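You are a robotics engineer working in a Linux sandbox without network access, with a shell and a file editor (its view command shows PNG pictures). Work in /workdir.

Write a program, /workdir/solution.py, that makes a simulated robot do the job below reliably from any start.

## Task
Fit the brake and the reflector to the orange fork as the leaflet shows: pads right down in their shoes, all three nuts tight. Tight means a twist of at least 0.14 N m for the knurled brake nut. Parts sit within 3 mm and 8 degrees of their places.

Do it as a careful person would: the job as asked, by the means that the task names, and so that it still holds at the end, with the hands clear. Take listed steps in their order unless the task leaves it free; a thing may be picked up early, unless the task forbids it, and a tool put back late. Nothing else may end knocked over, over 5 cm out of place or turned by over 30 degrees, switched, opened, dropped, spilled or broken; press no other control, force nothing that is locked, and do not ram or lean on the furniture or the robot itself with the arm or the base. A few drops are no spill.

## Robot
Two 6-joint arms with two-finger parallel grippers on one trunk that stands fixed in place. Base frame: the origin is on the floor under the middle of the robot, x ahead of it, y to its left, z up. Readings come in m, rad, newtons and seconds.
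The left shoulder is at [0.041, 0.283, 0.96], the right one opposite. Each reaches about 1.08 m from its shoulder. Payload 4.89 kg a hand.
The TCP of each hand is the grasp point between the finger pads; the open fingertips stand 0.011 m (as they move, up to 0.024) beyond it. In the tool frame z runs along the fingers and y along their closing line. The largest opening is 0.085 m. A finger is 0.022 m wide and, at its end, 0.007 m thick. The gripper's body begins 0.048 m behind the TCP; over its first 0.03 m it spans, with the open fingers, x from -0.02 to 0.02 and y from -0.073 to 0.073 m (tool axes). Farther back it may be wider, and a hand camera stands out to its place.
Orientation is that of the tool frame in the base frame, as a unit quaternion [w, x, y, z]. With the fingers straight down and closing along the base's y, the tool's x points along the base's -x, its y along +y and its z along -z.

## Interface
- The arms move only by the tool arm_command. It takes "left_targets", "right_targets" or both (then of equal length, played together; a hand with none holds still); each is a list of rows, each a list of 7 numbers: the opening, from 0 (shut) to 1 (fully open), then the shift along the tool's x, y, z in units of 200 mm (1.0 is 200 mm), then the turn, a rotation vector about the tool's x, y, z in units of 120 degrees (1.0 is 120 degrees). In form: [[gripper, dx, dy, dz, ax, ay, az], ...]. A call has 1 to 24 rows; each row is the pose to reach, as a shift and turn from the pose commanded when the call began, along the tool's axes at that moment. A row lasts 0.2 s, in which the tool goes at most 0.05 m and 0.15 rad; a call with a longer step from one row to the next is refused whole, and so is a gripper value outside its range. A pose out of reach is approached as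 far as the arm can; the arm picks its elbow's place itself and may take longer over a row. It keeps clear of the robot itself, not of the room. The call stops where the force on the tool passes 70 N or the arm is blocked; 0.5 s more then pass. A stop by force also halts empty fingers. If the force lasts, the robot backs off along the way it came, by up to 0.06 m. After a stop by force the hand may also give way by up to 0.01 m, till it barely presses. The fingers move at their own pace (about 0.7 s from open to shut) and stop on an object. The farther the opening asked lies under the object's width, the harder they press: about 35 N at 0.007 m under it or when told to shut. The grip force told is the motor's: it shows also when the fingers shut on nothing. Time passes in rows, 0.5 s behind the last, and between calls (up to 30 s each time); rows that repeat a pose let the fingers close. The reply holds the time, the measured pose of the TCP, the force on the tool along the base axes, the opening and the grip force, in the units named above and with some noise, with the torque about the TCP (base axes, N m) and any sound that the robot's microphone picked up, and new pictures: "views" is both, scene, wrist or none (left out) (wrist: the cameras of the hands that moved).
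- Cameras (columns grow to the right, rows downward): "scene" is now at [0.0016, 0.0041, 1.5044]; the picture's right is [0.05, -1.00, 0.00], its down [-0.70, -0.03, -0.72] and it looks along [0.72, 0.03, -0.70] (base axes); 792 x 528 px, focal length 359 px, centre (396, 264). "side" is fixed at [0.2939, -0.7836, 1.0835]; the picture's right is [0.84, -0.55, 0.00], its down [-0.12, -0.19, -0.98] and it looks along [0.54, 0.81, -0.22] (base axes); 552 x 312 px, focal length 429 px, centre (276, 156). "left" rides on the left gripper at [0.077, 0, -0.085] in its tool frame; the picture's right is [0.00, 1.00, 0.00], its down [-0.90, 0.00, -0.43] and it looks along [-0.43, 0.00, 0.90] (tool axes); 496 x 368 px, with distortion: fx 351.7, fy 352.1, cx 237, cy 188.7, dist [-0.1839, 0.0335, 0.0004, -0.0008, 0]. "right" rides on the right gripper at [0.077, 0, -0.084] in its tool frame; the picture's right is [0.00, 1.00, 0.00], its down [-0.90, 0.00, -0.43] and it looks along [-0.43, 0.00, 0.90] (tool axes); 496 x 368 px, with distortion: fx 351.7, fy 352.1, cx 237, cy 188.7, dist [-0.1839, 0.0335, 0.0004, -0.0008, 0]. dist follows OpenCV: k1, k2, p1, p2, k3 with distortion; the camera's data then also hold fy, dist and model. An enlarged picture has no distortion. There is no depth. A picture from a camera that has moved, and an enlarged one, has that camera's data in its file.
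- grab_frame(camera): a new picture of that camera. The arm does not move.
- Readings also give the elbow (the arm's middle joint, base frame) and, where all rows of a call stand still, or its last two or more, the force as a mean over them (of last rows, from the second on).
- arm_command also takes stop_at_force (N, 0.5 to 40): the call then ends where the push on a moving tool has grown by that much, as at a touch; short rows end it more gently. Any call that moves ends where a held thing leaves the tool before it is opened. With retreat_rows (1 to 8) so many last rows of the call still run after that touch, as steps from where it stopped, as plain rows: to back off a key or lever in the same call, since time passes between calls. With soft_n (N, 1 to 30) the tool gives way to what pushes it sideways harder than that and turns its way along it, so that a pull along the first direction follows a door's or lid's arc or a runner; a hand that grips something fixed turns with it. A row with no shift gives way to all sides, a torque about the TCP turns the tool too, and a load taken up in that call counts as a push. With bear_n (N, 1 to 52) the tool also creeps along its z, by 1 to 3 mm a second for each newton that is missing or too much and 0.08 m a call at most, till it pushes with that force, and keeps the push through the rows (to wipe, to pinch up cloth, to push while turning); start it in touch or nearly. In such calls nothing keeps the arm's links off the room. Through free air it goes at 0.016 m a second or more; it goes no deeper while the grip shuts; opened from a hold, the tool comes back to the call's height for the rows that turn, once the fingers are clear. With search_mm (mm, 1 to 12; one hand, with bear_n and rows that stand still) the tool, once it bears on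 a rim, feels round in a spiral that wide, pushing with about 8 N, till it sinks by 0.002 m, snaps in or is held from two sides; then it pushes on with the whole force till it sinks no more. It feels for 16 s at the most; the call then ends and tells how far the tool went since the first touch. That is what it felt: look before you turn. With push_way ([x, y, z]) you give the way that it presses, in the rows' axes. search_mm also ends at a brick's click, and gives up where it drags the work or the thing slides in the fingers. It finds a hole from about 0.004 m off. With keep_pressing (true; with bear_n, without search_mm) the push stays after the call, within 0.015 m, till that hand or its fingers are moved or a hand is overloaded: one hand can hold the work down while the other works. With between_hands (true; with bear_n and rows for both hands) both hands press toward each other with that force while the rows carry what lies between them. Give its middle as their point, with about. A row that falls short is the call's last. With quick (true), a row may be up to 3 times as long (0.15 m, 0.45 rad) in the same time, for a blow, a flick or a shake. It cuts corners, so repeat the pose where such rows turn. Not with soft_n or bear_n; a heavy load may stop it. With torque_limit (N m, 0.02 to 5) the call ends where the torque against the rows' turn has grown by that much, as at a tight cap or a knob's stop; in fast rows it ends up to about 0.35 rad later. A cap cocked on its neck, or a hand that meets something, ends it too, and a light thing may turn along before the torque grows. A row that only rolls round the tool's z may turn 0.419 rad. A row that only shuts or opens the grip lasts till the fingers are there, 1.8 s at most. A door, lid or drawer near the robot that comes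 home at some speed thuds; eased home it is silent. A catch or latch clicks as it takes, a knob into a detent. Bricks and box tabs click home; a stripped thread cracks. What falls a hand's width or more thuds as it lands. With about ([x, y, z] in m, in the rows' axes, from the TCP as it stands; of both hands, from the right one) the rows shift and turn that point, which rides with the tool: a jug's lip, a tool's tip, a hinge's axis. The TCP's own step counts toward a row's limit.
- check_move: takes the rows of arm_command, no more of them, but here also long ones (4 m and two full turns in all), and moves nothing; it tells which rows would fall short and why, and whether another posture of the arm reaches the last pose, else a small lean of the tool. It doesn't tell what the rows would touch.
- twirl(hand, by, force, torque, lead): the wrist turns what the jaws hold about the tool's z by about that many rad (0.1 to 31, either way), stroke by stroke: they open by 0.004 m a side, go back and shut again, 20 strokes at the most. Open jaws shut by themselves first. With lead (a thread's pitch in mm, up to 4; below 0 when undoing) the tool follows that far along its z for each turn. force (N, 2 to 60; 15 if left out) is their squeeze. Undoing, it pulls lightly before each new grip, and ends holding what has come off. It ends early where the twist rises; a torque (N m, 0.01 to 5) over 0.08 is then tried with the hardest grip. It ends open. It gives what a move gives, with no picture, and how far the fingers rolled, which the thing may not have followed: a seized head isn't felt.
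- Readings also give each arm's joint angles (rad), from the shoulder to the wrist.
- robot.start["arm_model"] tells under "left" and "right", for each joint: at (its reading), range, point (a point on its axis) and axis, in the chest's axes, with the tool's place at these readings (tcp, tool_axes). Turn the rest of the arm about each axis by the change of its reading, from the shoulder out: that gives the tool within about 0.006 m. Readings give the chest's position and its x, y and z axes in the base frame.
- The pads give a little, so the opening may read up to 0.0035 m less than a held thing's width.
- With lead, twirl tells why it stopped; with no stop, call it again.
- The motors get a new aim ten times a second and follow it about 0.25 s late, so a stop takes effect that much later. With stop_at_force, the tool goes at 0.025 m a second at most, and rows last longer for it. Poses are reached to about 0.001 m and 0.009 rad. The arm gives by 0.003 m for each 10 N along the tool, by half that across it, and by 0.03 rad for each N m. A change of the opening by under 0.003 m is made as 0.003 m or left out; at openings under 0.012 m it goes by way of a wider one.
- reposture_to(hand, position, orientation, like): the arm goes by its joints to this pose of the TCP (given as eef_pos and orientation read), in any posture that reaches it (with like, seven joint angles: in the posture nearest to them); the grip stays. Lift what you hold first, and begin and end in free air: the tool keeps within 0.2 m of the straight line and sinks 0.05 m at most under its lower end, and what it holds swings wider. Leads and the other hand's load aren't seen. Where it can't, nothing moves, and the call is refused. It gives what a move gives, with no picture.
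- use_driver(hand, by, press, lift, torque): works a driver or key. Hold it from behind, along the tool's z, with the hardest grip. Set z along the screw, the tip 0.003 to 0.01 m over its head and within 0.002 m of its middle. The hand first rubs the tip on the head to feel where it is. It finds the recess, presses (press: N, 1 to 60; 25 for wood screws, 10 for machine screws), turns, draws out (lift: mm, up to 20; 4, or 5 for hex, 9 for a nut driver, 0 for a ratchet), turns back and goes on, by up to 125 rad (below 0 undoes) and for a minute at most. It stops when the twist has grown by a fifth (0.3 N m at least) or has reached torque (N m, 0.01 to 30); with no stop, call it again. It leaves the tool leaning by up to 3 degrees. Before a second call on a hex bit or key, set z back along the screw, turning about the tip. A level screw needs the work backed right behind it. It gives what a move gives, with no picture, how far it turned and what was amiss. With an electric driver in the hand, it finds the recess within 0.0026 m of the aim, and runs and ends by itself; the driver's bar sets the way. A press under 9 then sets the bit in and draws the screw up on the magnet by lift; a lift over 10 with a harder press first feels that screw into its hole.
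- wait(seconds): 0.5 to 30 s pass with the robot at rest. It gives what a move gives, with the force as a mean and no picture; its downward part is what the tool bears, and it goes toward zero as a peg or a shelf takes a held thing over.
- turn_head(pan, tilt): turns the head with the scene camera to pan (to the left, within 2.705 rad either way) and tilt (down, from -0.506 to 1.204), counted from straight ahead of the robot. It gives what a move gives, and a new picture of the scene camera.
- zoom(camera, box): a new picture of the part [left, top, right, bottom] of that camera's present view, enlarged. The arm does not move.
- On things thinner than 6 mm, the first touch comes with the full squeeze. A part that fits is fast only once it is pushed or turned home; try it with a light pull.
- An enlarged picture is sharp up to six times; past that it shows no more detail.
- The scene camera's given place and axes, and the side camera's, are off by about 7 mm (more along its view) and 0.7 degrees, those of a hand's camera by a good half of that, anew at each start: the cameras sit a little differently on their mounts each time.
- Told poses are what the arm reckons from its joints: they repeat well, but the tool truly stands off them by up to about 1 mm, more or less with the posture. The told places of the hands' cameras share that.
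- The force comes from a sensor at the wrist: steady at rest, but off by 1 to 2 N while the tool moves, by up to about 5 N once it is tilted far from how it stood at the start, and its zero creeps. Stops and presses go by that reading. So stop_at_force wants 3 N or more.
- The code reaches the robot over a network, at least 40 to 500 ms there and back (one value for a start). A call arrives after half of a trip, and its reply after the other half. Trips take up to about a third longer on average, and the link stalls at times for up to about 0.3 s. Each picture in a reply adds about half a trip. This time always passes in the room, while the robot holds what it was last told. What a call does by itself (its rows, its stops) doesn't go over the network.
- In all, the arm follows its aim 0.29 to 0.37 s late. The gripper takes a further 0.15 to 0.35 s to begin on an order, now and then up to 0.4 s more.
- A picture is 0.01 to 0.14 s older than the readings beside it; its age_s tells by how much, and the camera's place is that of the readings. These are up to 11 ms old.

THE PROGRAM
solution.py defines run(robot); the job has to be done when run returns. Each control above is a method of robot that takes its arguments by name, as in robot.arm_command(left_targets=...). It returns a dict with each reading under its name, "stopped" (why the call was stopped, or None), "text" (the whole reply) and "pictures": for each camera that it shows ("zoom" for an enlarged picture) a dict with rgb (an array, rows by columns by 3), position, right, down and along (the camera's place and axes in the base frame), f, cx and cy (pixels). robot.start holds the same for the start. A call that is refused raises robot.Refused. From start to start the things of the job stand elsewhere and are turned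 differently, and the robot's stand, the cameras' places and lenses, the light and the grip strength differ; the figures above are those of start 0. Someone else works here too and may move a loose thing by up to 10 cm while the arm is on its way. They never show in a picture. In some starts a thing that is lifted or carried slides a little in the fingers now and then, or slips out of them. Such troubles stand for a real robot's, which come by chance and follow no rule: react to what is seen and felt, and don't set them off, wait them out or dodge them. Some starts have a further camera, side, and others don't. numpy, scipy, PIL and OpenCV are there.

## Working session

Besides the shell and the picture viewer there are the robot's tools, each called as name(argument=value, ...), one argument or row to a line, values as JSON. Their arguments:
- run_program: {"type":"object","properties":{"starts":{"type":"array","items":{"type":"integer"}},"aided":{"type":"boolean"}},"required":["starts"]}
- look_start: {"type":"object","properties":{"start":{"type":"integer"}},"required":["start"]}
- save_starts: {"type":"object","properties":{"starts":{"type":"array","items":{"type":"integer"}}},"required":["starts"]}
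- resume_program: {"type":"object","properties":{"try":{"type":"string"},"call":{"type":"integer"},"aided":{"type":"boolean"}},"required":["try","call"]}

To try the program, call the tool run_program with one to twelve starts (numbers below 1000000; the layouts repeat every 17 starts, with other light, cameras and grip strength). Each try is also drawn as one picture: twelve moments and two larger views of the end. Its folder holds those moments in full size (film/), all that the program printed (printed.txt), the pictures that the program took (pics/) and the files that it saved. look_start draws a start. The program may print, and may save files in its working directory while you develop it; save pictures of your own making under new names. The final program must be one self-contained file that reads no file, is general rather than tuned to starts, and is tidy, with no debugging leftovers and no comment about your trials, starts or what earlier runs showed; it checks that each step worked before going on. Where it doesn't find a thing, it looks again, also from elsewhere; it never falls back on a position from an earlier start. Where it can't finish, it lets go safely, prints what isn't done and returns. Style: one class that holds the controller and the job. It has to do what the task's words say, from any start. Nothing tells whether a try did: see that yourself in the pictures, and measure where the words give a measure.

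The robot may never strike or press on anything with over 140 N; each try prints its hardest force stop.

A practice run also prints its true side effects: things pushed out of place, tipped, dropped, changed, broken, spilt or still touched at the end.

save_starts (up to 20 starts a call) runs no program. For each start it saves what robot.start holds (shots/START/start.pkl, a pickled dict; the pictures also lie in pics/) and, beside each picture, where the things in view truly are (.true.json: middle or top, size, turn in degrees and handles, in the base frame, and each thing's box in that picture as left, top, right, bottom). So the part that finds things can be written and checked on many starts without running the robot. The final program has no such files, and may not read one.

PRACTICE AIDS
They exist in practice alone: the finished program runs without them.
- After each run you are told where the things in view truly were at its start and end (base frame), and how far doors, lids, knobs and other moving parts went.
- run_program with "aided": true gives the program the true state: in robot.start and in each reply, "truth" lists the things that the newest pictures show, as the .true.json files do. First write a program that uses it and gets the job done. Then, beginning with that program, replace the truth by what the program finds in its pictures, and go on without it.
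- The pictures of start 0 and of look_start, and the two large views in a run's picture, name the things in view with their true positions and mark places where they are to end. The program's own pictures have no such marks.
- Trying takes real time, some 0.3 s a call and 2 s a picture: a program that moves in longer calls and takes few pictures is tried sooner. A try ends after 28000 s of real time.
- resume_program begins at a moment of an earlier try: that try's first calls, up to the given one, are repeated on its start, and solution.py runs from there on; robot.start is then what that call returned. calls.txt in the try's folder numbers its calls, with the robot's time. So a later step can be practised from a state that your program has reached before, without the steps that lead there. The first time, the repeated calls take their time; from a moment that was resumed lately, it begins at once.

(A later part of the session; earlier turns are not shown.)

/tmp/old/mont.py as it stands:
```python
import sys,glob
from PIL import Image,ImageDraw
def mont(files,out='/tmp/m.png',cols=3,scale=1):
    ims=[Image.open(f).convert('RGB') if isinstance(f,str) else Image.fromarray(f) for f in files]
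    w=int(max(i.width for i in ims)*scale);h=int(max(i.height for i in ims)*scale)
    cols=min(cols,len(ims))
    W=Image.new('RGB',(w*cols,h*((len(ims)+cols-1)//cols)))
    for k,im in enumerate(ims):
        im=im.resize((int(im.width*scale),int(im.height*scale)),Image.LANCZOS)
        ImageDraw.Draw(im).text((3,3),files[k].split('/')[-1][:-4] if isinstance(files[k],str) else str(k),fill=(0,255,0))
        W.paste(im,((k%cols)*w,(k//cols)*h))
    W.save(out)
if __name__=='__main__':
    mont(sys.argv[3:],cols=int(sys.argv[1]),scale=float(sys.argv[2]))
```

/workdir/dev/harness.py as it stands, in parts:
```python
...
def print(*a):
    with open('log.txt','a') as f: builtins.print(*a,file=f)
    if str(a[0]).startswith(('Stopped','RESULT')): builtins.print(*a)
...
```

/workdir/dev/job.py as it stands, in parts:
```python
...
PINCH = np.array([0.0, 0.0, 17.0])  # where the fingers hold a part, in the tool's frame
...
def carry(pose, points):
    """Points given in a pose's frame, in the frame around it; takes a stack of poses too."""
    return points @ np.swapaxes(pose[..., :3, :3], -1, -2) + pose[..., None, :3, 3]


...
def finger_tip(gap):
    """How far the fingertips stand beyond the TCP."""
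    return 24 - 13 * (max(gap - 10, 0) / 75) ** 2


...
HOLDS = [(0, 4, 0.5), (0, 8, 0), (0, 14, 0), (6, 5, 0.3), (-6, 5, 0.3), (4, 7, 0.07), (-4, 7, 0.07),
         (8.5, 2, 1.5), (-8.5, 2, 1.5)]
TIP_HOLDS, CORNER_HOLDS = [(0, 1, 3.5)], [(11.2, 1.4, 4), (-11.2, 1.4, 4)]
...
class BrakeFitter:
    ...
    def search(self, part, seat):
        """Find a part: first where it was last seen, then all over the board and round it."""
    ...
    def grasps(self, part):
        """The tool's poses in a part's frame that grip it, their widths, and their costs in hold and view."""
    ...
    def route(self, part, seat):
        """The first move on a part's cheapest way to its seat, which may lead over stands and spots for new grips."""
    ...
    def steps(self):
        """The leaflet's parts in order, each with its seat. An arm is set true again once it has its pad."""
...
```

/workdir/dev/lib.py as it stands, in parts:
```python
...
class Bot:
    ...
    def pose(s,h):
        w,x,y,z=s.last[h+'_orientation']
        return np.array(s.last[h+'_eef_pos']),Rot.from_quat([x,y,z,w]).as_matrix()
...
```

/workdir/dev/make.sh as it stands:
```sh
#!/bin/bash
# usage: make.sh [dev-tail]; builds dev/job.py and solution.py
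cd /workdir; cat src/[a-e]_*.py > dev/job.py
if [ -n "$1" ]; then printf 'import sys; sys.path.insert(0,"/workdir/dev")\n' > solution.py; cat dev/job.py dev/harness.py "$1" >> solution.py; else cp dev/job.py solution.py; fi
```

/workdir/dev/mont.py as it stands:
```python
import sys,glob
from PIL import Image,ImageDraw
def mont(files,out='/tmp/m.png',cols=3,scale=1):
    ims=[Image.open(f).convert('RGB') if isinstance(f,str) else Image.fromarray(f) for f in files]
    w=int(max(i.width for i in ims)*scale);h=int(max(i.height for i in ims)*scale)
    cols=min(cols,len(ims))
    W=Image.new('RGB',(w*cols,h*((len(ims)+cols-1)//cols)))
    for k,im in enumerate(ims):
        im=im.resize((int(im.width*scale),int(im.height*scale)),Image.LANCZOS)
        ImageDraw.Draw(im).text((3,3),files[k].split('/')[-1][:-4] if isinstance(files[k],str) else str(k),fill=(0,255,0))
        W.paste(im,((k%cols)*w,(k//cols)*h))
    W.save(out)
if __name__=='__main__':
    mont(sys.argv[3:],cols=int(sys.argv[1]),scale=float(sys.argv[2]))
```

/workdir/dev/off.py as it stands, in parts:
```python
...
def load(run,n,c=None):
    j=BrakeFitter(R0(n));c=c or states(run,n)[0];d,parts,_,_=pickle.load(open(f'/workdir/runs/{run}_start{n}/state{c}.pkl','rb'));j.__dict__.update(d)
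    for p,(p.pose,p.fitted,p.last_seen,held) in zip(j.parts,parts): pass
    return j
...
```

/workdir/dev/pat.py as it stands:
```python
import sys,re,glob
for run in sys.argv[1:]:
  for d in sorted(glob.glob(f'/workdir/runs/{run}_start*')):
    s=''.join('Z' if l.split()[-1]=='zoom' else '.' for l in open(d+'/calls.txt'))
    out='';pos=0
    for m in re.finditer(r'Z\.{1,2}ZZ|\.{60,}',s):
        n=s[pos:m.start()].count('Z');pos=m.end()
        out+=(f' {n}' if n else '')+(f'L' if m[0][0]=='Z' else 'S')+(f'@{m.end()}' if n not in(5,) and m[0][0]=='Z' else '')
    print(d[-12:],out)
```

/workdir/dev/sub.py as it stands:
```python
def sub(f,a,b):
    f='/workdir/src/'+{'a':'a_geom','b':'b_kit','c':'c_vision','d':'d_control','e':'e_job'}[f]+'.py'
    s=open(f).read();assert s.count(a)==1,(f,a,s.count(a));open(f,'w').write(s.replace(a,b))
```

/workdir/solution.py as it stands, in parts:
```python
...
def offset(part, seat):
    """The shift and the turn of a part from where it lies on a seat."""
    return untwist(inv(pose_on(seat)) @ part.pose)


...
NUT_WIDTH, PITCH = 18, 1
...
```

```bash
cd /workdir; grep -n "HOLDS\|SURELY_TIGHT\|^TIGHT\|SEATED\|REGRIP_COST =\|MAKESHIFT_COST =" src/*.py; cd dev; python3 - <<'E'
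from off import *
j=load('040',521)
for p in j.parts: print(p.name, np.ptp(p.shape.points,axis=0))
E
ls ../runs/046_start572 | head -30; grep -n "route" ../runs/046_start*/log.txt | head -20
```

```text
src/b_kit.py:160:SEATED, TIGHT, SURELY_TIGHT = 0.098, 0.14, 0.165
src/b_kit.py:161:REGRIP_COST, MAKESHIFT_COST = 2, 3
src/b_kit.py:164:HOLDS = [(0, 4, 0.5), (0, 8, 0), (0, 14, 0), (6, 5, 0.3), (-6, 5, 0.3), (4, 7, 0.07), (-4, 7, 0.07),
src/b_kit.py:166:TIP_HOLDS, CORNER_HOLDS = [(0, 1, 3.5)], [(11.2, 1.4, 4), (-11.2, 1.4, 4)]
src/e_job.py:212:        holds = HOLDS + CORNER_HOLDS * int(thickness < 9) + TIP_HOLDS * int(3 < thickness < 9)
src/e_job.py:621:            if nut.twist < SURELY_TIGHT:
src/e_job.py:624:        if SEATED < nut.twist < TIGHT and self.stalls(turning):
src/e_job.py:629:        return nut.twist > SEATED and offset(nut, seat)[2] < 2.5
clamp arm [113.98  37.7   54.8 ]
cradle arm [119.14  37.7   52.  ]
pad [12.    7.86 60.  ]
pad [12.    7.86 60.  ]
washer [17.91 17.91  2.  ]
washer [17.91 17.91  2.  ]
sleeve [13.93 13.93 12.  ]
sleeve [13.93 13.93 12.  ]
booster [ 99.39 117.67   5.  ]
nut [17.91 17.91 10.  ]
nut [17.91 17.91 10.  ]
nut [17.91 17.91 10.  ]
reflector [73.  52.  10.1]
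calls.txt
f001_find_kit.jpg
f002_find_kit.jpg
f003_measure_loose.jpg
f004_measure_loose.jpg
f005_measure_loose.jpg
f006_measure_loose.jpg
f007_measure_loose.jpg
f008_measure_loose.jpg
f009_measure_loose.jpg
f010_measure_loose.jpg
f011_measure_loose.jpg
f012_measure_loose.jpg
f013_measure_loose.jpg
f014_measure_loose.jpg
f015_find_kit.jpg
f016_find_kit.jpg
f017_measure_loose.jpg
f018_measure_loose.jpg
f019_measure_loose.jpg
f020_measure_loose.jpg
f021_measure_loose.jpg
f022_measure_loose.jpg
f023_measure_loose.jpg
f024_measure_loose.jpg
f025_measure_loose.jpg
f026_measure_loose.jpg
f027_measure_loose.jpg
f028_measure_loose.jpg
f029_come_to.jpg
../runs/046_start555/log.txt:37:50 t=94 route booster: cost 3.60 left w18.5 seat fork g[ 47. -47.  14.] [lean 37 az -75 camz 0.6 spare 84][lean 37 az -75 camz 0.6 spare 29] (1s)
../runs/046_start572/log.txt:37:50 t=108 route booster: cost 3.64 left w18.5 seat fork g[ 47. -47.  10.] [lean 37 az -75 camz 0.6 spare 85][lean 37 az -75 camz 0.6 spare 31] (1s)
../runs/046_start623/log.txt:37:50 t=110 route booster: cost 3.60 left w18.5 seat fork g[ 47. -47.  14.] [lean 37 az -75 camz 0.6 spare 85][lean 37 az -75 camz 0.6 spare 29] (1s)
```

```bash
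cd /workdir; sed -n 155,170p src/b_kit.py; cd dev; cat > b4.py <<'E'
from off import *
import job
def corner(g,w):
    t=finger_tip(w);return carry(g,np.array([[x,0,t] for x in(-11,11)]))[:,2].min()
for run,n in (('046',555),('046',623),('040',521),('040',514),('040',536)):
    log=open(f'/workdir/runs/{run}_start{n}/log.txt').read()
    c=int(re.search(r'(\d+) t=\d+ route booster',log)[1])
    try: j=load(run,n,c)
    except Exception as e: print(n,e); continue
    b=j.booster;seat=[s for p,s in j.steps() if p is b][0]
    holds=HOLDS+CORNER_HOLDS+TIP_HOLDS
    for k in range(3):
        r=j.route(b,seat);i=int(np.argmin(abs(b.grasps-r.grasp).sum((1,2))));per=len(b.grasps)//len(b.sites)
        print(n,k,f'{r.cost:.2f}',r.hand,r.seat.base.name,'site',i//per,np.round(b.sites[i//per][0][:3,3]),holds[i%len(holds)],f'low {corner(r.grasp,18.5):.1f} loose {b.looseness[i]:.2f}')
        b.misses.append(b.pose@r.turned@r.grasp)
E
python3 b4.py
```

```text
BENCH_HEIGHT = 740
NUT_WIDTH, PITCH = 18, 1
# Twists in N m: one that only a seated nut takes, the one asked for, and that with a margin for the sensor's noise.
SEATED, TIGHT, SURELY_TIGHT = 0.098, 0.14, 0.165
REGRIP_COST, MAKESHIFT_COST = 2, 3
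ALONG_Y, ALONG_Z = turn(z=np.pi / 2), turn(y=np.pi / 2)  # these lay a frame's x along another axis
# Where on the finger pads a part may be held: across them, how far from their tips, and at what cost.
HOLDS = [(0, 4, 0.5), (0, 8, 0), (0, 14, 0), (6, 5, 0.3), (-6, 5, 0.3), (4, 7, 0.07), (-4, 7, 0.07),
         (8.5, 2, 1.5), (-8.5, 2, 1.5)]
TIP_HOLDS, CORNER_HOLDS = [(0, 1, 3.5)], [(11.2, 1.4, 4), (-11.2, 1.4, 4)]
SPIN, FIRST_TURN = 7.5 * DEG, 30 * DEG
NEAR, FAR, CROWN = shift(0, -42, 66), shift(0, 42, 66), shift(135, 0, 68)
STUDS = moved(NEAR, boss()) + moved(FAR, boss()) + moved(CROWN, crown())
LEGS = [tube for side in (-1, 1) for tube in tubes(11.5, 48, *np.array(
555 0 3.64 left fork site 17 [ 43. -48.   5.] (6, 5, 0.3) low -2.0 loose 2.71
555 1 3.96 left fork site 19 [ 66. -35.   5.] (8.5, 2, 1.5) low 1.9 loose 3.04
555 2 4.73 left fork site 17 [ 43. -48.   5.] (6, 5, 0.3) low -2.0 loose 2.71
623 0 3.64 left fork site 17 [ 43. -48.   5.] (6, 5, 0.3) low -2.0 loose 2.71
623 1 3.96 left fork site 19 [ 66. -35.   5.] (8.5, 2, 1.5) low 1.9 loose 3.04
623 2 4.73 left fork site 17 [ 43. -48.   5.] (6, 5, 0.3) low -2.0 loose 2.71
521 0 3.64 left fork site 17 [ 43. -48.   5.] (6, 5, 0.3) low -2.0 loose 2.71
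521 1 3.96 left fork site 19 [ 66. -35.   5.] (8.5, 2, 1.5) low 1.9 loose 3.04
521 2 4.73 left fork site 17 [ 43. -48.   5.] (6, 5, 0.3) low -2.0 loose 2.71
514 0 1.78 left fork site 16 [ 30. -50.   5.] (6, 5, 0.3) low -2.0 loose 0.82
514 1 2.78 left fork site 16 [ 30. -50.   5.] (6, 5, 0.3) low -2.0 loose 0.82
514 2 2.81 left fork site 24 [75. 25.  5.] (8.5, 2, 1.5) low 1.9 loose 1.88
536 0 1.98 left fork site 16 [ 30. -50.   5.] (6, 5, 0.3) low -2.0 loose 0.82
536 1 2.98 left fork site 16 [ 30. -50.   5.] (6, 5, 0.3) low -2.0 loose 0.82
536 2 3.17 left fork site 23 [80. 13.  5.] (8.5, 2, 1.5) low 1.8 loose 1.93
```

```bash
cd /workdir/dev; cat > b5.py <<'E'
from off import *
import job
base=list(job.HOLDS)
def setc(j,p,c):
    job.HOLDS[:]=[(a,d,c if abs(a)==8.5 else k) for a,d,k in base]
    p.grasps,p.widths,p.looseness=j.grasps(p)
def desc(r): return 'none' if r is None else f'{r.cost:.2f} {r.hand} {r.seat.base.name} w{r.width} g{np.round(carry(r.grasp,PINCH[None])[0])}'
for n in map(int,sys.argv[1:]):
    log=open(f'/workdir/runs/040_start{n}/log.txt').read()
    for m in re.finditer(r'(\d+) t=\d+ route ([a-z ]+): cost ([\d.]+)',log):
        if float(m[3])<1.6: continue
        try: j=load('040',n,int(m[1]))
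        except Exception as e: print(n,m[1],e); continue
        ps=[(p,s) for p,s in j.steps() if p.name==m[2] and not p.fitted and p.pose is not None]
        if not ps: continue
        p,s=ps[0]
        setc(j,p,1.5);a=j.route(p,s);setc(j,p,1.7);b=j.route(p,s)
        same=a is not None and b is not None and np.allclose(a.grasp,b.grasp) and a.hand==b.hand and a.seat.base is b.seat.base
        print(n,n%17,m[2],'same' if same else 'CHANGED',desc(a),'->',desc(b),flush=True)
E
(timeout 240 python3 b5.py 521 536 514 48 511 > /tmp/b5a.txt 2>&1 & timeout 240 python3 b5.py 518 525 523 539 > /tmp/b5b.txt 2>&1; wait); cat /tmp/b5a.txt /tmp/b5b.txt
```

```text
521 112 [Errno 2] No such file or directory: '/workdir/runs/040_start521/state112.pkl'
521 171 [Errno 2] No such file or directory: '/workdir/runs/040_start521/state171.pkl'
521 11 pad same 1.68 right cradle arm w12.0 g[ 0. -5. 60.] -> 1.68 right cradle arm w12.0 g[ 0. -5. 60.]
521 11 booster same 3.64 left fork w18.5 g[ 47. -47.  10.] -> 3.64 left fork w18.5 g[ 47. -47.  10.]
521 11 reflector same 3.74 right fork w36 g[ 46. -19.   7.] -> 3.74 right fork w36 g[ 46. -19.   7.]
536 9 cradle arm same 1.70 left fork w23 g[ 5. -0. 13.] -> 1.70 left fork w23 g[ 5. -0. 13.]
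536 9 pad CHANGED 2.59 left clamp arm w12.0 g[ 0.  6. 58.] -> 2.78 left clamp arm w12.0 g[-0. -8. 62.]
536 9 booster same 1.98 left fork w18.5 g[ 34. -50.  10.] -> 1.98 left fork w18.5 g[ 34. -50.  10.]
514 4 booster same 1.78 left fork w18.5 g[ 34. -50.  10.] -> 1.78 left fork w18.5 g[ 34. -50.  10.]
511 108 [Errno 2] No such file or directory: '/workdir/runs/040_start511/state108.pkl'
518 114 [Errno 2] No such file or directory: '/workdir/runs/040_start518/state114.pkl'
518 8 pad CHANGED 2.60 left clamp arm w12.0 g[ 0.  6. 58.] -> 2.78 left clamp arm w12.0 g[-0. -8. 62.]
518 8 booster same 1.98 left fork w18.5 g[ 34. -50.  10.] -> 1.98 left fork w18.5 g[ 34. -50.  10.]
539 12 clamp arm same 1.92 right fork w18 g[ 30. -16.  21.] -> 2.12 right fork w18 g[ 30. -16.  21.]
539 12 pad same 2.51 left clamp arm w12.0 g[ 0.  6. 58.] -> 2.71 left clamp arm w12.0 g[ 0.  6. 58.]
539 12 booster same 1.98 left fork w18.5 g[ 34. -50.  10.] -> 1.98 left fork w18.5 g[ 34. -50.  10.]
```

```bash
cd /workdir/dev; python3 - <<'E'
from sub import sub
sub('b',"(8.5, 2, 1.5), (-8.5, 2, 1.5)]","(8.5, 2, 1.6), (-8.5, 2, 1.6)]")
sub('e',"for turns in (offset(nut, seat)[2] / PITCH + 0.7, 1.2, 0.8, 0.4, 0.4):","for turns in [offset(nut, seat)[2] / PITCH + 0.7] + [1.2] * 4:")
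E
./make.sh; cd ..; diff solution_044.py solution.py; python3 -c "import solution"; cp solution.py solution_047.py; df -h /workdir | tail -1
```

```text
390c390
<          (8.5, 2, 1.5), (-8.5, 2, 1.5)]
---
>          (8.5, 2, 1.6), (-8.5, 2, 1.6)]
1535c1535
<         for turns in (offset(nut, seat)[2] / PITCH + 0.7, 1.2, 0.8, 0.4, 0.4):
---
>         for turns in [offset(nut, seat)[2] / PITCH + 0.7] + [1.2] * 4:
/dev/vda        252G   31G   52G  37% /
```

run_program(
  starts=[562,563,564,566,567,568,569,570,571,657],
)

```text
start 562: the program ran to its end; ended at 2530 s after 1140 calls; force stops 0; side effects: none; picture: runs/047_start562/film.png
truly, at the start (base frame, m): cradle brake arm middle [0.704, 0.345, 0.743], turned 90.0 degrees; clamp brake arm middle [0.773, -0.31, 0.745], turned 65.0 degrees; brake pad middle [0.71, 0.23, 0.769], turned -90.0 degrees; boss washer middle [0.7, 0.13, 0.752], turned -90.0 degrees; booster sleeve middle [0.755, 0.13, 0.757], turned -90.0 degrees; brake pad middle [0.71, 0.185, 0.769], turned -90.0 degrees; boss washer middle [0.7, 0.082, 0.752], turned -90.0 degrees; booster sleeve middle [0.755, 0.082, 0.757], turned -90.0 degrees; brake booster middle [0.885, 0.409, 0.753], turned -90.0 degrees; white reflector middle [0.885, -0.293, 0.754], turned -90.0 degrees; knurled brake nut middle [0.725, 0.015, 0.756], turned -90.0 degrees; knurled brake nut middle [0.725, -0.035, 0.756], turned -90.0 degrees; knurled brake nut middle [0.725, -0.085, 0.756], turned -90.0 degrees
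truly, at the end (base frame, m): cradle brake arm middle [0.846, 0.016, 0.796], turned -91.0 degrees; clamp brake arm middle [0.924, 0.018, 0.797], turned -90.0 degrees; brake pad middle [0.904, 0.033, 0.803], turned 90.0 degrees; boss washer middle [0.927, 0.063, 0.822], turned 46.0 degrees; booster sleeve middle [0.927, 0.063, 0.829], turned -130.0 degrees; brake pad middle [0.867, 0.033, 0.803], turned -94.0 degrees; boss washer middle [0.843, 0.064, 0.822], turned 59.0 degrees; booster sleeve middle [0.843, 0.064, 0.829], turned -84.0 degrees; brake booster middle [0.885, 0.023, 0.838], turned -90.0 degrees; white reflector middle [0.884, -0.098, 0.812], turned -92.0 degrees; knurled brake nut middle [0.927, 0.064, 0.845], turned 150.0 degrees; knurled brake nut middle [0.843, 0.064, 0.845], turned -115.0 degrees; knurled brake nut middle [0.885, -0.07, 0.815], turned -75.0 degrees

start 563: the program ran to its end; ended at 2014 s after 990 calls; force stops 0; side effects: none; picture: runs/047_start563/film.png
truly, at the start (base frame, m): cradle brake arm middle [0.792, 0.508, 0.743], turned 44.0 degrees; clamp brake arm middle [0.712, -0.169, 0.742], turned 48.0 degrees; brake pad middle [0.76, 0.28, 0.769], turned -90.0 degrees; boss washer middle [0.75, 0.18, 0.752], turned -90.0 degrees; booster sleeve middle [0.805, 0.18, 0.757], turned -90.0 degrees; brake pad middle [0.76, 0.235, 0.769], turned -90.0 degrees; boss washer middle [0.75, 0.132, 0.752], turned -90.0 degrees; booster sleeve middle [0.805, 0.132, 0.757], turned -90.0 degrees; brake booster middle [0.935, 0.459, 0.753], turned -90.0 degrees; white reflector middle [0.935, -0.243, 0.754], turned -90.0 degrees; knurled brake nut middle [0.775, 0.065, 0.756], turned -90.0 degrees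; knurled brake nut middle [0.775, 0.015, 0.756], turned -90.0 degrees; knurled brake nut middle [0.775, -0.035, 0.756], turned -90.0 degrees
truly, at the end (base frame, m): cradle brake arm middle [0.901, 0.066, 0.796], turned -89.0 degrees; clamp brake arm middle [0.978, 0.07, 0.797], turned -89.0 degrees; brake pad middle [0.957, 0.085, 0.803], turned 91.0 degrees; boss washer middle [0.98, 0.115, 0.822], turned -7.0 degrees; booster sleeve middle [0.98, 0.115, 0.829], turned -179.0 degrees; brake pad middle [0.921, 0.084, 0.803], turned -90.0 degrees; booster sleeve middle [0.897, 0.114, 0.829], turned -137.0 degrees; brake booster middle [0.938, 0.074, 0.837], turned -89.0 degrees; white reflector middle [0.94, -0.047, 0.812], turned -90.0 degrees; knurled brake nut middle [0.981, 0.115, 0.845], turned 127.0 degrees; knurled brake nut middle [0.897, 0.114, 0.845], turned -147.0 degrees; knurled brake nut middle [0.94, -0.019, 0.815], turned 57.0 degrees

start 564: the program ran to its end; ended at 2021 s after 887 calls; force stops 0; side effects: none; picture: runs/047_start564/film.png
truly, at the start (base frame, m): cradle brake arm middle [0.804, 0.413, 0.743], turned 159.0 degrees; clamp brake arm middle [0.715, -0.052, 0.741], turned -99.0 degrees; brake pad middle [0.76, 0.23, 0.769], turned -90.0 degrees; boss washer middle [0.75, 0.13, 0.752], turned -90.0 degrees; booster sleeve middle [0.805, 0.13, 0.757], turned -90.0 degrees; brake pad middle [0.76, 0.185, 0.769], turned -90.0 degrees; boss washer middle [0.75, 0.082, 0.752], turned -90.0 degrees; booster sleeve middle [0.805, 0.082, 0.757], turned -90.0 degrees; brake booster middle [0.935, 0.409, 0.753], turned -90.0 degrees; white reflector middle [0.935, -0.293, 0.754], turned -90.0 degrees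; knurled brake nut middle [0.775, 0.015, 0.756], turned -90.0 degrees; knurled brake nut middle [0.775, -0.035, 0.756], turned -90.0 degrees; knurled brake nut middle [0.775, -0.085, 0.756], turned -90.0 degrees
truly, at the end (base frame, m): cradle brake arm middle [0.898, 0.016, 0.796], turned -90.0 degrees; clamp brake arm middle [0.974, 0.019, 0.797], turned -90.0 degrees; brake pad middle [0.954, 0.034, 0.803], turned 91.0 degrees; boss washer middle [0.978, 0.064, 0.822], turned -36.0 degrees; booster sleeve middle [0.978, 0.064, 0.829], turned -64.0 degrees; brake pad middle [0.917, 0.034, 0.803], turned -90.0 degrees; boss washer middle [0.894, 0.064, 0.822], turned 0.0 degrees; booster sleeve middle [0.894, 0.064, 0.829], turned -129.0 degrees; brake booster middle [0.935, 0.024, 0.838], turned -90.0 degrees; white reflector middle [0.936, -0.097, 0.812], turned -91.0 degrees; knurled brake nut middle [0.978, 0.064, 0.845], turned -88.0 degrees; knurled brake nut middle [0.894, 0.064, 0.845], turned -143.0 degrees; knurled brake nut middle [0.936, -0.07, 0.815], turned -142.0 degrees

start 566: the program ran to its end; ended at 1981 s after 873 calls; force stops 0; side effects: none; picture: runs/047_start566/film.png
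truly, at the start (base frame, m): cradle brake arm middle [0.76, 0.319, 0.743], turned 78.0 degrees; clamp brake arm middle [0.861, -0.406, 0.738], turned 100.0 degrees; brake pad middle [0.76, 0.18, 0.769], turned -90.0 degrees; boss washer middle [0.75, 0.08, 0.752], turned -90.0 degrees; booster sleeve middle [0.805, 0.08, 0.757], turned -90.0 degrees; brake pad middle [0.76, 0.135, 0.769], turned -90.0 degrees; boss washer middle [0.75, 0.032, 0.752], turned -90.0 degrees; booster sleeve middle [0.805, 0.032, 0.757], turned -90.0 degrees; brake booster middle [0.935, 0.359, 0.753], turned -90.0 degrees; white reflector middle [0.935, -0.343, 0.754], turned -90.0 degrees; knurled brake nut middle [0.775, -0.035, 0.756], turned -90.0 degrees; knurled brake nut middle [0.775, -0.085, 0.756], turned -90.0 degrees; knurled brake nut middle [0.775, -0.135, 0.756], turned -90.0 degrees
truly, at the end (base frame, m): cradle brake arm middle [0.897, -0.034, 0.796], turned -90.0 degrees; clamp brake arm middle [0.974, -0.031, 0.797], turned -88.0 degrees; brake pad middle [0.954, -0.016, 0.803], turned 92.0 degrees; boss washer middle [0.977, 0.014, 0.822], turned 8.0 degrees; booster sleeve middle [0.977, 0.015, 0.829], turned -61.0 degrees; brake pad middle [0.917, -0.016, 0.803], turned -92.0 degrees; boss washer middle [0.893, 0.014, 0.822], turned 64.0 degrees; booster sleeve middle [0.893, 0.015, 0.829], turned -89.0 degrees; brake booster middle [0.935, -0.026, 0.838], turned -90.0 degrees; white reflector middle [0.935, -0.147, 0.812], turned -91.0 degrees; knurled brake nut middle [0.977, 0.015, 0.845], turned -39.0 degrees; knurled brake nut middle [0.893, 0.015, 0.845], turned -140.0 degrees; knurled brake nut middle [0.935, -0.119, 0.815], turned -106.0 degrees

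start 567: the program ran to its end; ended at 2101 s after 926 calls; force stops 0; side effects: none; picture: runs/047_start567/film.png
truly, at the start (base frame, m): cradle brake arm middle [0.797, 0.383, 0.767], turned -147.0 degrees; clamp brake arm middle [0.81, -0.311, 0.745], turned 36.0 degrees; brake pad middle [0.76, 0.23, 0.769], turned -90.0 degrees; boss washer middle [0.75, 0.13, 0.752], turned -90.0 degrees; booster sleeve middle [0.805, 0.13, 0.757], turned -90.0 degrees; brake pad middle [0.76, 0.185, 0.769], turned -90.0 degrees; boss washer middle [0.75, 0.082, 0.752], turned -90.0 degrees; booster sleeve middle [0.805, 0.082, 0.757], turned -90.0 degrees; brake booster middle [0.935, 0.409, 0.753], turned -90.0 degrees; white reflector middle [0.935, -0.293, 0.754], turned -90.0 degrees; knurled brake nut middle [0.775, 0.015, 0.756], turned -90.0 degrees; knurled brake nut middle [0.775, -0.035, 0.756], turned -90.0 degrees; knurled brake nut middle [0.775, -0.085, 0.756], turned -90.0 degrees
truly, at the end (base frame, m): cradle brake arm middle [0.9, 0.015, 0.796], turned -90.0 degrees; clamp brake arm middle [0.977, 0.019, 0.797], turned -89.0 degrees; brake pad middle [0.957, 0.034, 0.803], turned 91.0 degrees; boss washer middle [0.98, 0.065, 0.822], turned 0.0 degrees; booster sleeve middle [0.98, 0.064, 0.829], turned -35.0 degrees; brake pad middle [0.92, 0.033, 0.803], turned -92.0 degrees; boss washer middle [0.896, 0.063, 0.822], turned 30.0 degrees; booster sleeve middle [0.895, 0.063, 0.829], turned -132.0 degrees; brake booster middle [0.938, 0.023, 0.837], turned -89.0 degrees; white reflector middle [0.939, -0.097, 0.812], turned -90.0 degrees; knurled brake nut middle [0.98, 0.064, 0.845], turned -77.0 degrees; knurled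 brake nut middle [0.896, 0.064, 0.845], turned -146.0 degrees; knurled brake nut middle [0.939, -0.07, 0.815], turned -121.0 degrees

start 568: the program ran to its end; ended at 2107 s after 927 calls; force stops 0; side effects: none; picture: runs/047_start568/film.png
truly, at the start (base frame, m): cradle brake arm middle [0.737, 0.343, 0.77], turned 122.0 degrees; clamp brake arm middle [0.761, -0.267, 0.77], turned -13.0 degrees; brake pad middle [0.71, 0.23, 0.769], turned -90.0 degrees; boss washer middle [0.7, 0.13, 0.752], turned -90.0 degrees; booster sleeve middle [0.755, 0.13, 0.757], turned -90.0 degrees; brake pad middle [0.71, 0.185, 0.769], turned -90.0 degrees; boss washer middle [0.7, 0.082, 0.752], turned -90.0 degrees; booster sleeve middle [0.755, 0.082, 0.757], turned -90.0 degrees; brake booster middle [0.885, 0.409, 0.753], turned -90.0 degrees; white reflector middle [0.885, -0.293, 0.754], turned -90.0 degrees; knurled brake nut middle [0.725, 0.015, 0.756], turned -90.0 degrees; knurled brake nut middle [0.725, -0.035, 0.756], turned -90.0 degrees; knurled brake nut middle [0.725, -0.085, 0.756], turned -90.0 degrees
truly, at the end (base frame, m): cradle brake arm middle [0.846, 0.016, 0.796], turned -90.0 degrees; clamp brake arm middle [0.923, 0.019, 0.797], turned -90.0 degrees; brake pad middle [0.903, 0.034, 0.803], turned 89.0 degrees; boss washer middle [0.927, 0.064, 0.822], turned 141.0 degrees; booster sleeve middle [0.927, 0.064, 0.829], turned 71.0 degrees; brake pad middle [0.866, 0.034, 0.803], turned -90.0 degrees; boss washer middle [0.843, 0.064, 0.822], turned 90.0 degrees; booster sleeve middle [0.842, 0.064, 0.829], turned -90.0 degrees; brake booster middle [0.884, 0.024, 0.837], turned -90.0 degrees; white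 reflector middle [0.884, -0.097, 0.812], turned -91.0 degrees; knurled brake nut middle [0.927, 0.064, 0.845], turned -55.0 degrees; knurled brake nut middle [0.843, 0.065, 0.845], turned -110.0 degrees; knurled brake nut middle [0.885, -0.07, 0.815], turned -29.0 degrees

start 569: the program ran to its end; ended at 1990 s after 901 calls; force stops 0; side effects: none; picture: runs/047_start569/film.png
truly, at the start (base frame, m): cradle brake arm middle [0.727, 0.366, 0.743], turned 96.0 degrees; clamp brake arm middle [0.717, -0.136, 0.741], turned -92.0 degrees; brake pad middle [0.76, 0.18, 0.769], turned -90.0 degrees; boss washer middle [0.75, 0.08, 0.752], turned -90.0 degrees; booster sleeve middle [0.805, 0.08, 0.757], turned -90.0 degrees; brake pad middle [0.76, 0.135, 0.769], turned -90.0 degrees; boss washer middle [0.75, 0.032, 0.752], turned -90.0 degrees; booster sleeve middle [0.805, 0.032, 0.757], turned -90.0 degrees; brake booster middle [0.935, 0.359, 0.753], turned -90.0 degrees; white reflector middle [0.935, -0.343, 0.754], turned -90.0 degrees; knurled brake nut middle [0.775, -0.035, 0.756], turned -90.0 degrees; knurled brake nut middle [0.775, -0.085, 0.756], turned -90.0 degrees; knurled brake nut middle [0.775, -0.135, 0.756], turned -90.0 degrees
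truly, at the end (base frame, m): cradle brake arm middle [0.896, -0.034, 0.796], turned -91.0 degrees; clamp brake arm middle [0.973, -0.031, 0.797], turned -89.0 degrees; brake pad middle [0.953, -0.016, 0.803], turned 91.0 degrees; boss washer middle [0.977, 0.014, 0.822], turned -37.0 degrees; booster sleeve middle [0.976, 0.014, 0.829], turned -15.0 degrees; brake pad middle [0.916, -0.016, 0.803], turned -91.0 degrees; boss washer middle [0.893, 0.014, 0.822], turned 9.0 degrees; booster sleeve middle [0.893, 0.014, 0.829], turned -111.0 degrees; brake booster middle [0.934, -0.027, 0.837], turned -90.0 degrees; white reflector middle [0.934, -0.147, 0.812], turned -91.0 degrees; knurled brake nut middle [0.977, 0.014, 0.845], turned -150.0 degrees; knurled brake nut middle [0.893, 0.014, 0.845], turned -55.0 degrees; knurled brake nut middle [0.935, -0.12, 0.815], turned 153.0 degrees

start 570: the program ran to its end; ended at 2137 s after 868 calls; force stops 0; side effects: none; picture: runs/047_start570/film.png
truly, at the start (base frame, m): cradle brake arm middle [0.722, 0.312, 0.743], turned -12.0 degrees; clamp brake arm middle [0.72, -0.15, 0.741], turned -66.0 degrees; brake pad middle [0.76, 0.18, 0.769], turned -90.0 degrees; boss washer middle [0.75, 0.08, 0.752], turned -90.0 degrees; booster sleeve middle [0.805, 0.08, 0.757], turned -90.0 degrees; brake pad middle [0.76, 0.135, 0.769], turned -90.0 degrees; boss washer middle [0.75, 0.032, 0.752], turned -90.0 degrees; booster sleeve middle [0.805, 0.032, 0.757], turned -90.0 degrees; brake booster middle [0.935, 0.359, 0.753], turned -90.0 degrees; white reflector middle [0.935, -0.343, 0.754], turned -90.0 degrees; knurled brake nut middle [0.775, -0.035, 0.756], turned -90.0 degrees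; knurled brake nut middle [0.775, -0.085, 0.756], turned -90.0 degrees; knurled brake nut middle [0.775, -0.135, 0.756], turned -90.0 degrees
truly, at the end (base frame, m): cradle brake arm middle [0.897, -0.034, 0.796], turned -91.0 degrees; clamp brake arm middle [0.975, -0.031, 0.797], turned -89.0 degrees; brake pad middle [0.955, -0.016, 0.803], turned 90.0 degrees; boss washer middle [0.978, 0.014, 0.822], turned 9.0 degrees; booster sleeve middle [0.977, 0.014, 0.829], turned -58.0 degrees; brake pad middle [0.917, -0.016, 0.803], turned -91.0 degrees; boss washer middle [0.894, 0.014, 0.822], turned 68.0 degrees; booster sleeve middle [0.893, 0.014, 0.829], turned -116.0 degrees; brake booster middle [0.935, -0.026, 0.838], turned -90.0 degrees; white reflector middle [0.936, -0.147, 0.812], turned -91.0 degrees; knurled brake nut middle [0.978, 0.014, 0.845], turned -79.0 degrees; knurled brake nut middle [0.894, 0.014, 0.845], turned -126.0 degrees; knurled brake nut middle [0.936, -0.12, 0.815], turned -134.0 degrees

start 571: the program ran to its end; ended at 2003 s after 894 calls; force stops 0; side effects: none; picture: runs/047_start571/film.png
truly, at the start (base frame, m): cradle brake arm middle [0.787, 0.385, 0.743], turned 90.0 degrees; clamp brake arm middle [0.699, -0.204, 0.745], turned -104.0 degrees; brake pad middle [0.71, 0.28, 0.769], turned -90.0 degrees; boss washer middle [0.7, 0.18, 0.752], turned -90.0 degrees; booster sleeve middle [0.755, 0.18, 0.757], turned -90.0 degrees; brake pad middle [0.71, 0.235, 0.769], turned -90.0 degrees; boss washer middle [0.7, 0.132, 0.752], turned -90.0 degrees; booster sleeve middle [0.755, 0.132, 0.757], turned -90.0 degrees; brake booster middle [0.885, 0.459, 0.753], turned -90.0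 degrees; white reflector middle [0.885, -0.243, 0.754], turned -90.0 degrees; knurled brake nut middle [0.725, 0.065, 0.756], turned -90.0 degrees; knurled brake nut middle [0.725, 0.015, 0.756], turned -90.0 degrees; knurled brake nut middle [0.725, -0.035, 0.756], turned -90.0 degrees; brake board middle [0.81, 0.115, 0.759], turned -90.0 degrees; fork jig middle [0.885, 0.112, 0.793], turned -90.0 degrees
truly, at the end (base frame, m): cradle brake arm middle [0.847, 0.066, 0.796], turned -91.0 degrees; clamp brake arm middle [0.925, 0.069, 0.797], turned -88.0 degrees; brake pad middle [0.905, 0.084, 0.803], turned 91.0 degrees; boss washer middle [0.927, 0.114, 0.822], turned 62.0 degrees; booster sleeve middle [0.927, 0.114, 0.829], turned -54.0 degrees; brake pad middle [0.867, 0.084, 0.803], turned -89.0 degrees; boss washer middle [0.844, 0.115, 0.822], turned 73.0 degrees; booster sleeve middle [0.843, 0.114, 0.829], turned 126.0 degrees; brake booster middle [0.885, 0.074, 0.838], turned -90.0 degrees; white reflector middle [0.886, -0.047, 0.812], turned -91.0 degrees; knurled brake nut middle [0.928, 0.115, 0.845], turned -117.0 degrees; knurled brake nut middle [0.844, 0.115, 0.845], turned -98.0 degrees; knurled brake nut middle [0.886, -0.019, 0.815], turned -48.0 degrees

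start 657: the program ran to its end; ended at 2114 s after 1023 calls; force stops 0; side effects: none; picture: runs/047_start657/film.png
truly, at the start (base frame, m): cradle brake arm middle [0.826, 0.404, 0.743], turned 179.0 degrees; clamp brake arm middle [0.745, -0.298, 0.741], turned -128.0 degrees; brake pad middle [0.81, 0.18, 0.769], turned -90.0 degrees; boss washer middle [0.8, 0.08, 0.752], turned -90.0 degrees; booster sleeve middle [0.855, 0.08, 0.757], turned -90.0 degrees; brake pad middle [0.81, 0.135, 0.769], turned -90.0 degrees; boss washer middle [0.8, 0.032, 0.752], turned -90.0 degrees; booster sleeve middle [0.855, 0.032, 0.757], turned -90.0 degrees; brake booster middle [0.985, 0.359, 0.753], turned -90.0 degrees; white reflector middle [0.985, -0.343, 0.754], turned -90.0 degrees; knurled brake nut middle [0.825, -0.035, 0.756], turned -90.0 degrees; knurled brake nut middle [0.825, -0.085, 0.756], turned -90.0 degrees; knurled brake nut middle [0.825, -0.135, 0.756], turned -90.0 degrees
truly, at the end (base frame, m): cradle brake arm middle [0.947, -0.035, 0.796], turned -91.0 degrees; clamp brake arm middle [1.025, -0.032, 0.797], turned -89.0 degrees; brake pad middle [1.004, -0.017, 0.803], turned 91.0 degrees; boss washer middle [1.028, 0.014, 0.822], turned -7.0 degrees; booster sleeve middle [1.028, 0.013, 0.829], turned -22.0 degrees; brake pad middle [0.966, -0.017, 0.803], turned -92.0 degrees; boss washer middle [0.944, 0.014, 0.822], turned 32.0 degrees; booster sleeve middle [0.944, 0.014, 0.829], turned 11.0 degrees; brake booster middle [0.986, -0.027, 0.838], turned -90.0 degrees; white reflector middle [0.987, -0.147, 0.812], turned -89.0 degrees; knurled brake nut middle [1.028, 0.014, 0.845], turned -33.0 degrees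; knurled brake nut middle [0.944, 0.014, 0.845], turned -38.0 degrees; knurled brake nut middle [0.986, -0.12, 0.815], turned 57.0 degrees
```

```bash
cd /workdir; for d in runs/047_start*; do echo "$d: $(cat $d/printed.txt)"; done; cd dev; python3 pat.py 047
```

```text
runs/047_start562: 
runs/047_start563: 
runs/047_start564: 
runs/047_start566: 
runs/047_start567: 
runs/047_start568: 
runs/047_start569: 
runs/047_start570: 
runs/047_start571: 
runs/047_start657: 
047_start562  25L@67 5L 5L 5L 10L@225 5L 5L 5L 5L 5L 5L 5S 6L@620 5S 6L@838 5L 5S
047_start563  25L@69 5L 5L 5L 3L@186 5L 10L@278 5L 5L 5L 5L 24L@503 5L 5S 6L@679 5S 6L@830 5L 5S
047_start564  35L@88 5L 5L 5L 10L@252 5L 5L 5L 5L 5L 5L 5S 6L@589 5S 6L@729 5L 5S
047_start566  25L@68 5L 5L 5L 5L 5L 5L 5L 5L 5L 5L 5S 6L@542 5S 6L@698 5L 5S
047_start567  25L@69 5L 5L 10L@198L@220 10L@307 5L 5L 5L 5L 5L 5S 6L@611 5S 6L@761 5L 5S
047_start568  38L@102 5L 5L 3L@193 5L 10L@289 10L@353 5L 5L 5L 5L 5L 5S 6L@637 5S 6L@782 5L 5S
047_start569  25L@68 5L 5L 5L 5L 5L 5L 5L 5L 5L 5L 5S 6L@589 5S 6L@734 5L 5S
047_start570  25L@68 5L 5L 10L@199 5L 5L 5L 5L 5L 5L 5S 6L@544 5S 6L@696 5L 5S
047_start571  25L@68 5L 11L@148 5L 5L 5L 5L 5L 5L 5L 5L 5S 6L@571 5S 6L@705 18L@768 5S
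047_start657  25L@67 5L 5L 5L 5L 10L@268L@287 3L@310 5L 5L 5L 5L 5L 5L 5L 5S 6L@689 5S 6L@837 5L 5S
```

View /workdir/runs/047_start563/film.png

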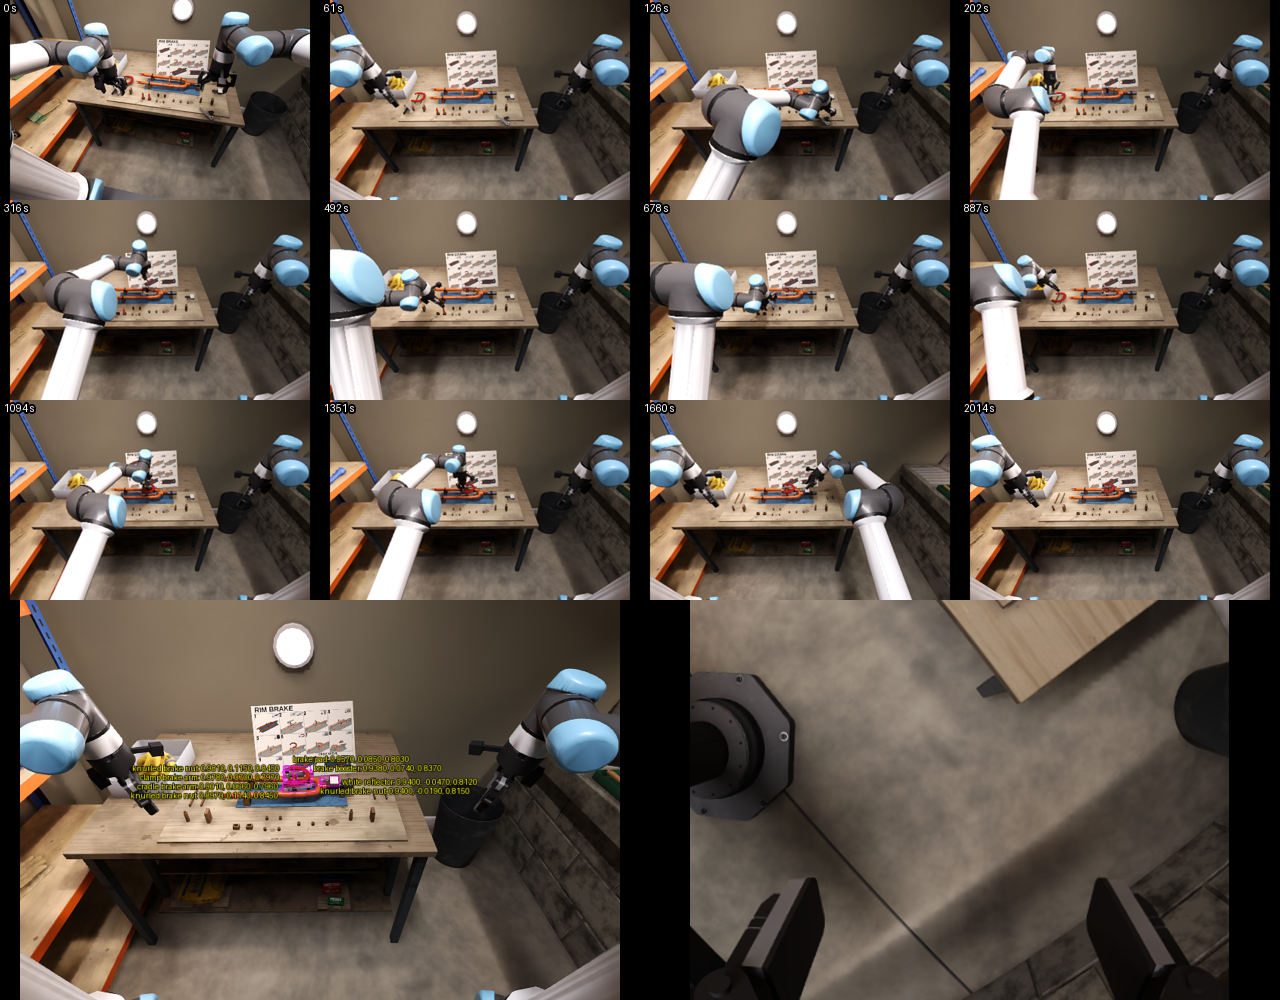

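```bash
cd /workdir/dev; cat v5.py; python3 v5.py 047 563 425 520 1 0.45; cp /tmp/m.png /tmp/m1.png; python3 v5.py 047 571 72 165 1 0.45; cp /tmp/m.png /tmp/m2.png; python3 v5.py 047 571 700 785 1 0.45; cp /tmp/m.png /tmp/m3.png
```

```text
from off import *
run,n,c0,c1,k=sys.argv[1],*map(int,sys.argv[2:6])
C=[int(l.split()[0]) for l in open(f'/workdir/runs/{run}_start{n}/calls.txt') if l.split()[-1]=='zoom']
C=[c for c in C if c0<=c<=c1];Z=zooms_at(run,n,c0,c1)
if k==0: S=[(c,z) for c,z in zip(C,Z) if c-1 in C]
else: S=list(zip(C,Z))[::k]
print([c for c,z in S])
mont([(255*(pic(f).rgb/255.)**.75).astype('u1') for c,f in S],cols=4,scale=float(sys.argv[6]) if len(sys.argv)>6 else .5)
[432, 434, 438, 440, 442, 451, 453, 455, 457, 459, 461, 463, 465, 467, 469, 471, 473, 475, 482, 484, 486, 488, 490, 492, 500, 502, 503, 514, 516, 518, 520]
[79, 81, 86, 88, 90, 97, 99, 100, 107, 109, 112, 114, 117, 125, 127, 129, 131, 133, 136, 145, 147, 148]
[702, 704, 705, 714, 716, 718, 720, 722, 732, 734, 736, 738, 740, 742, 744, 746, 748, 750, 752, 754, 758, 765, 767, 768, 780, 782]
```

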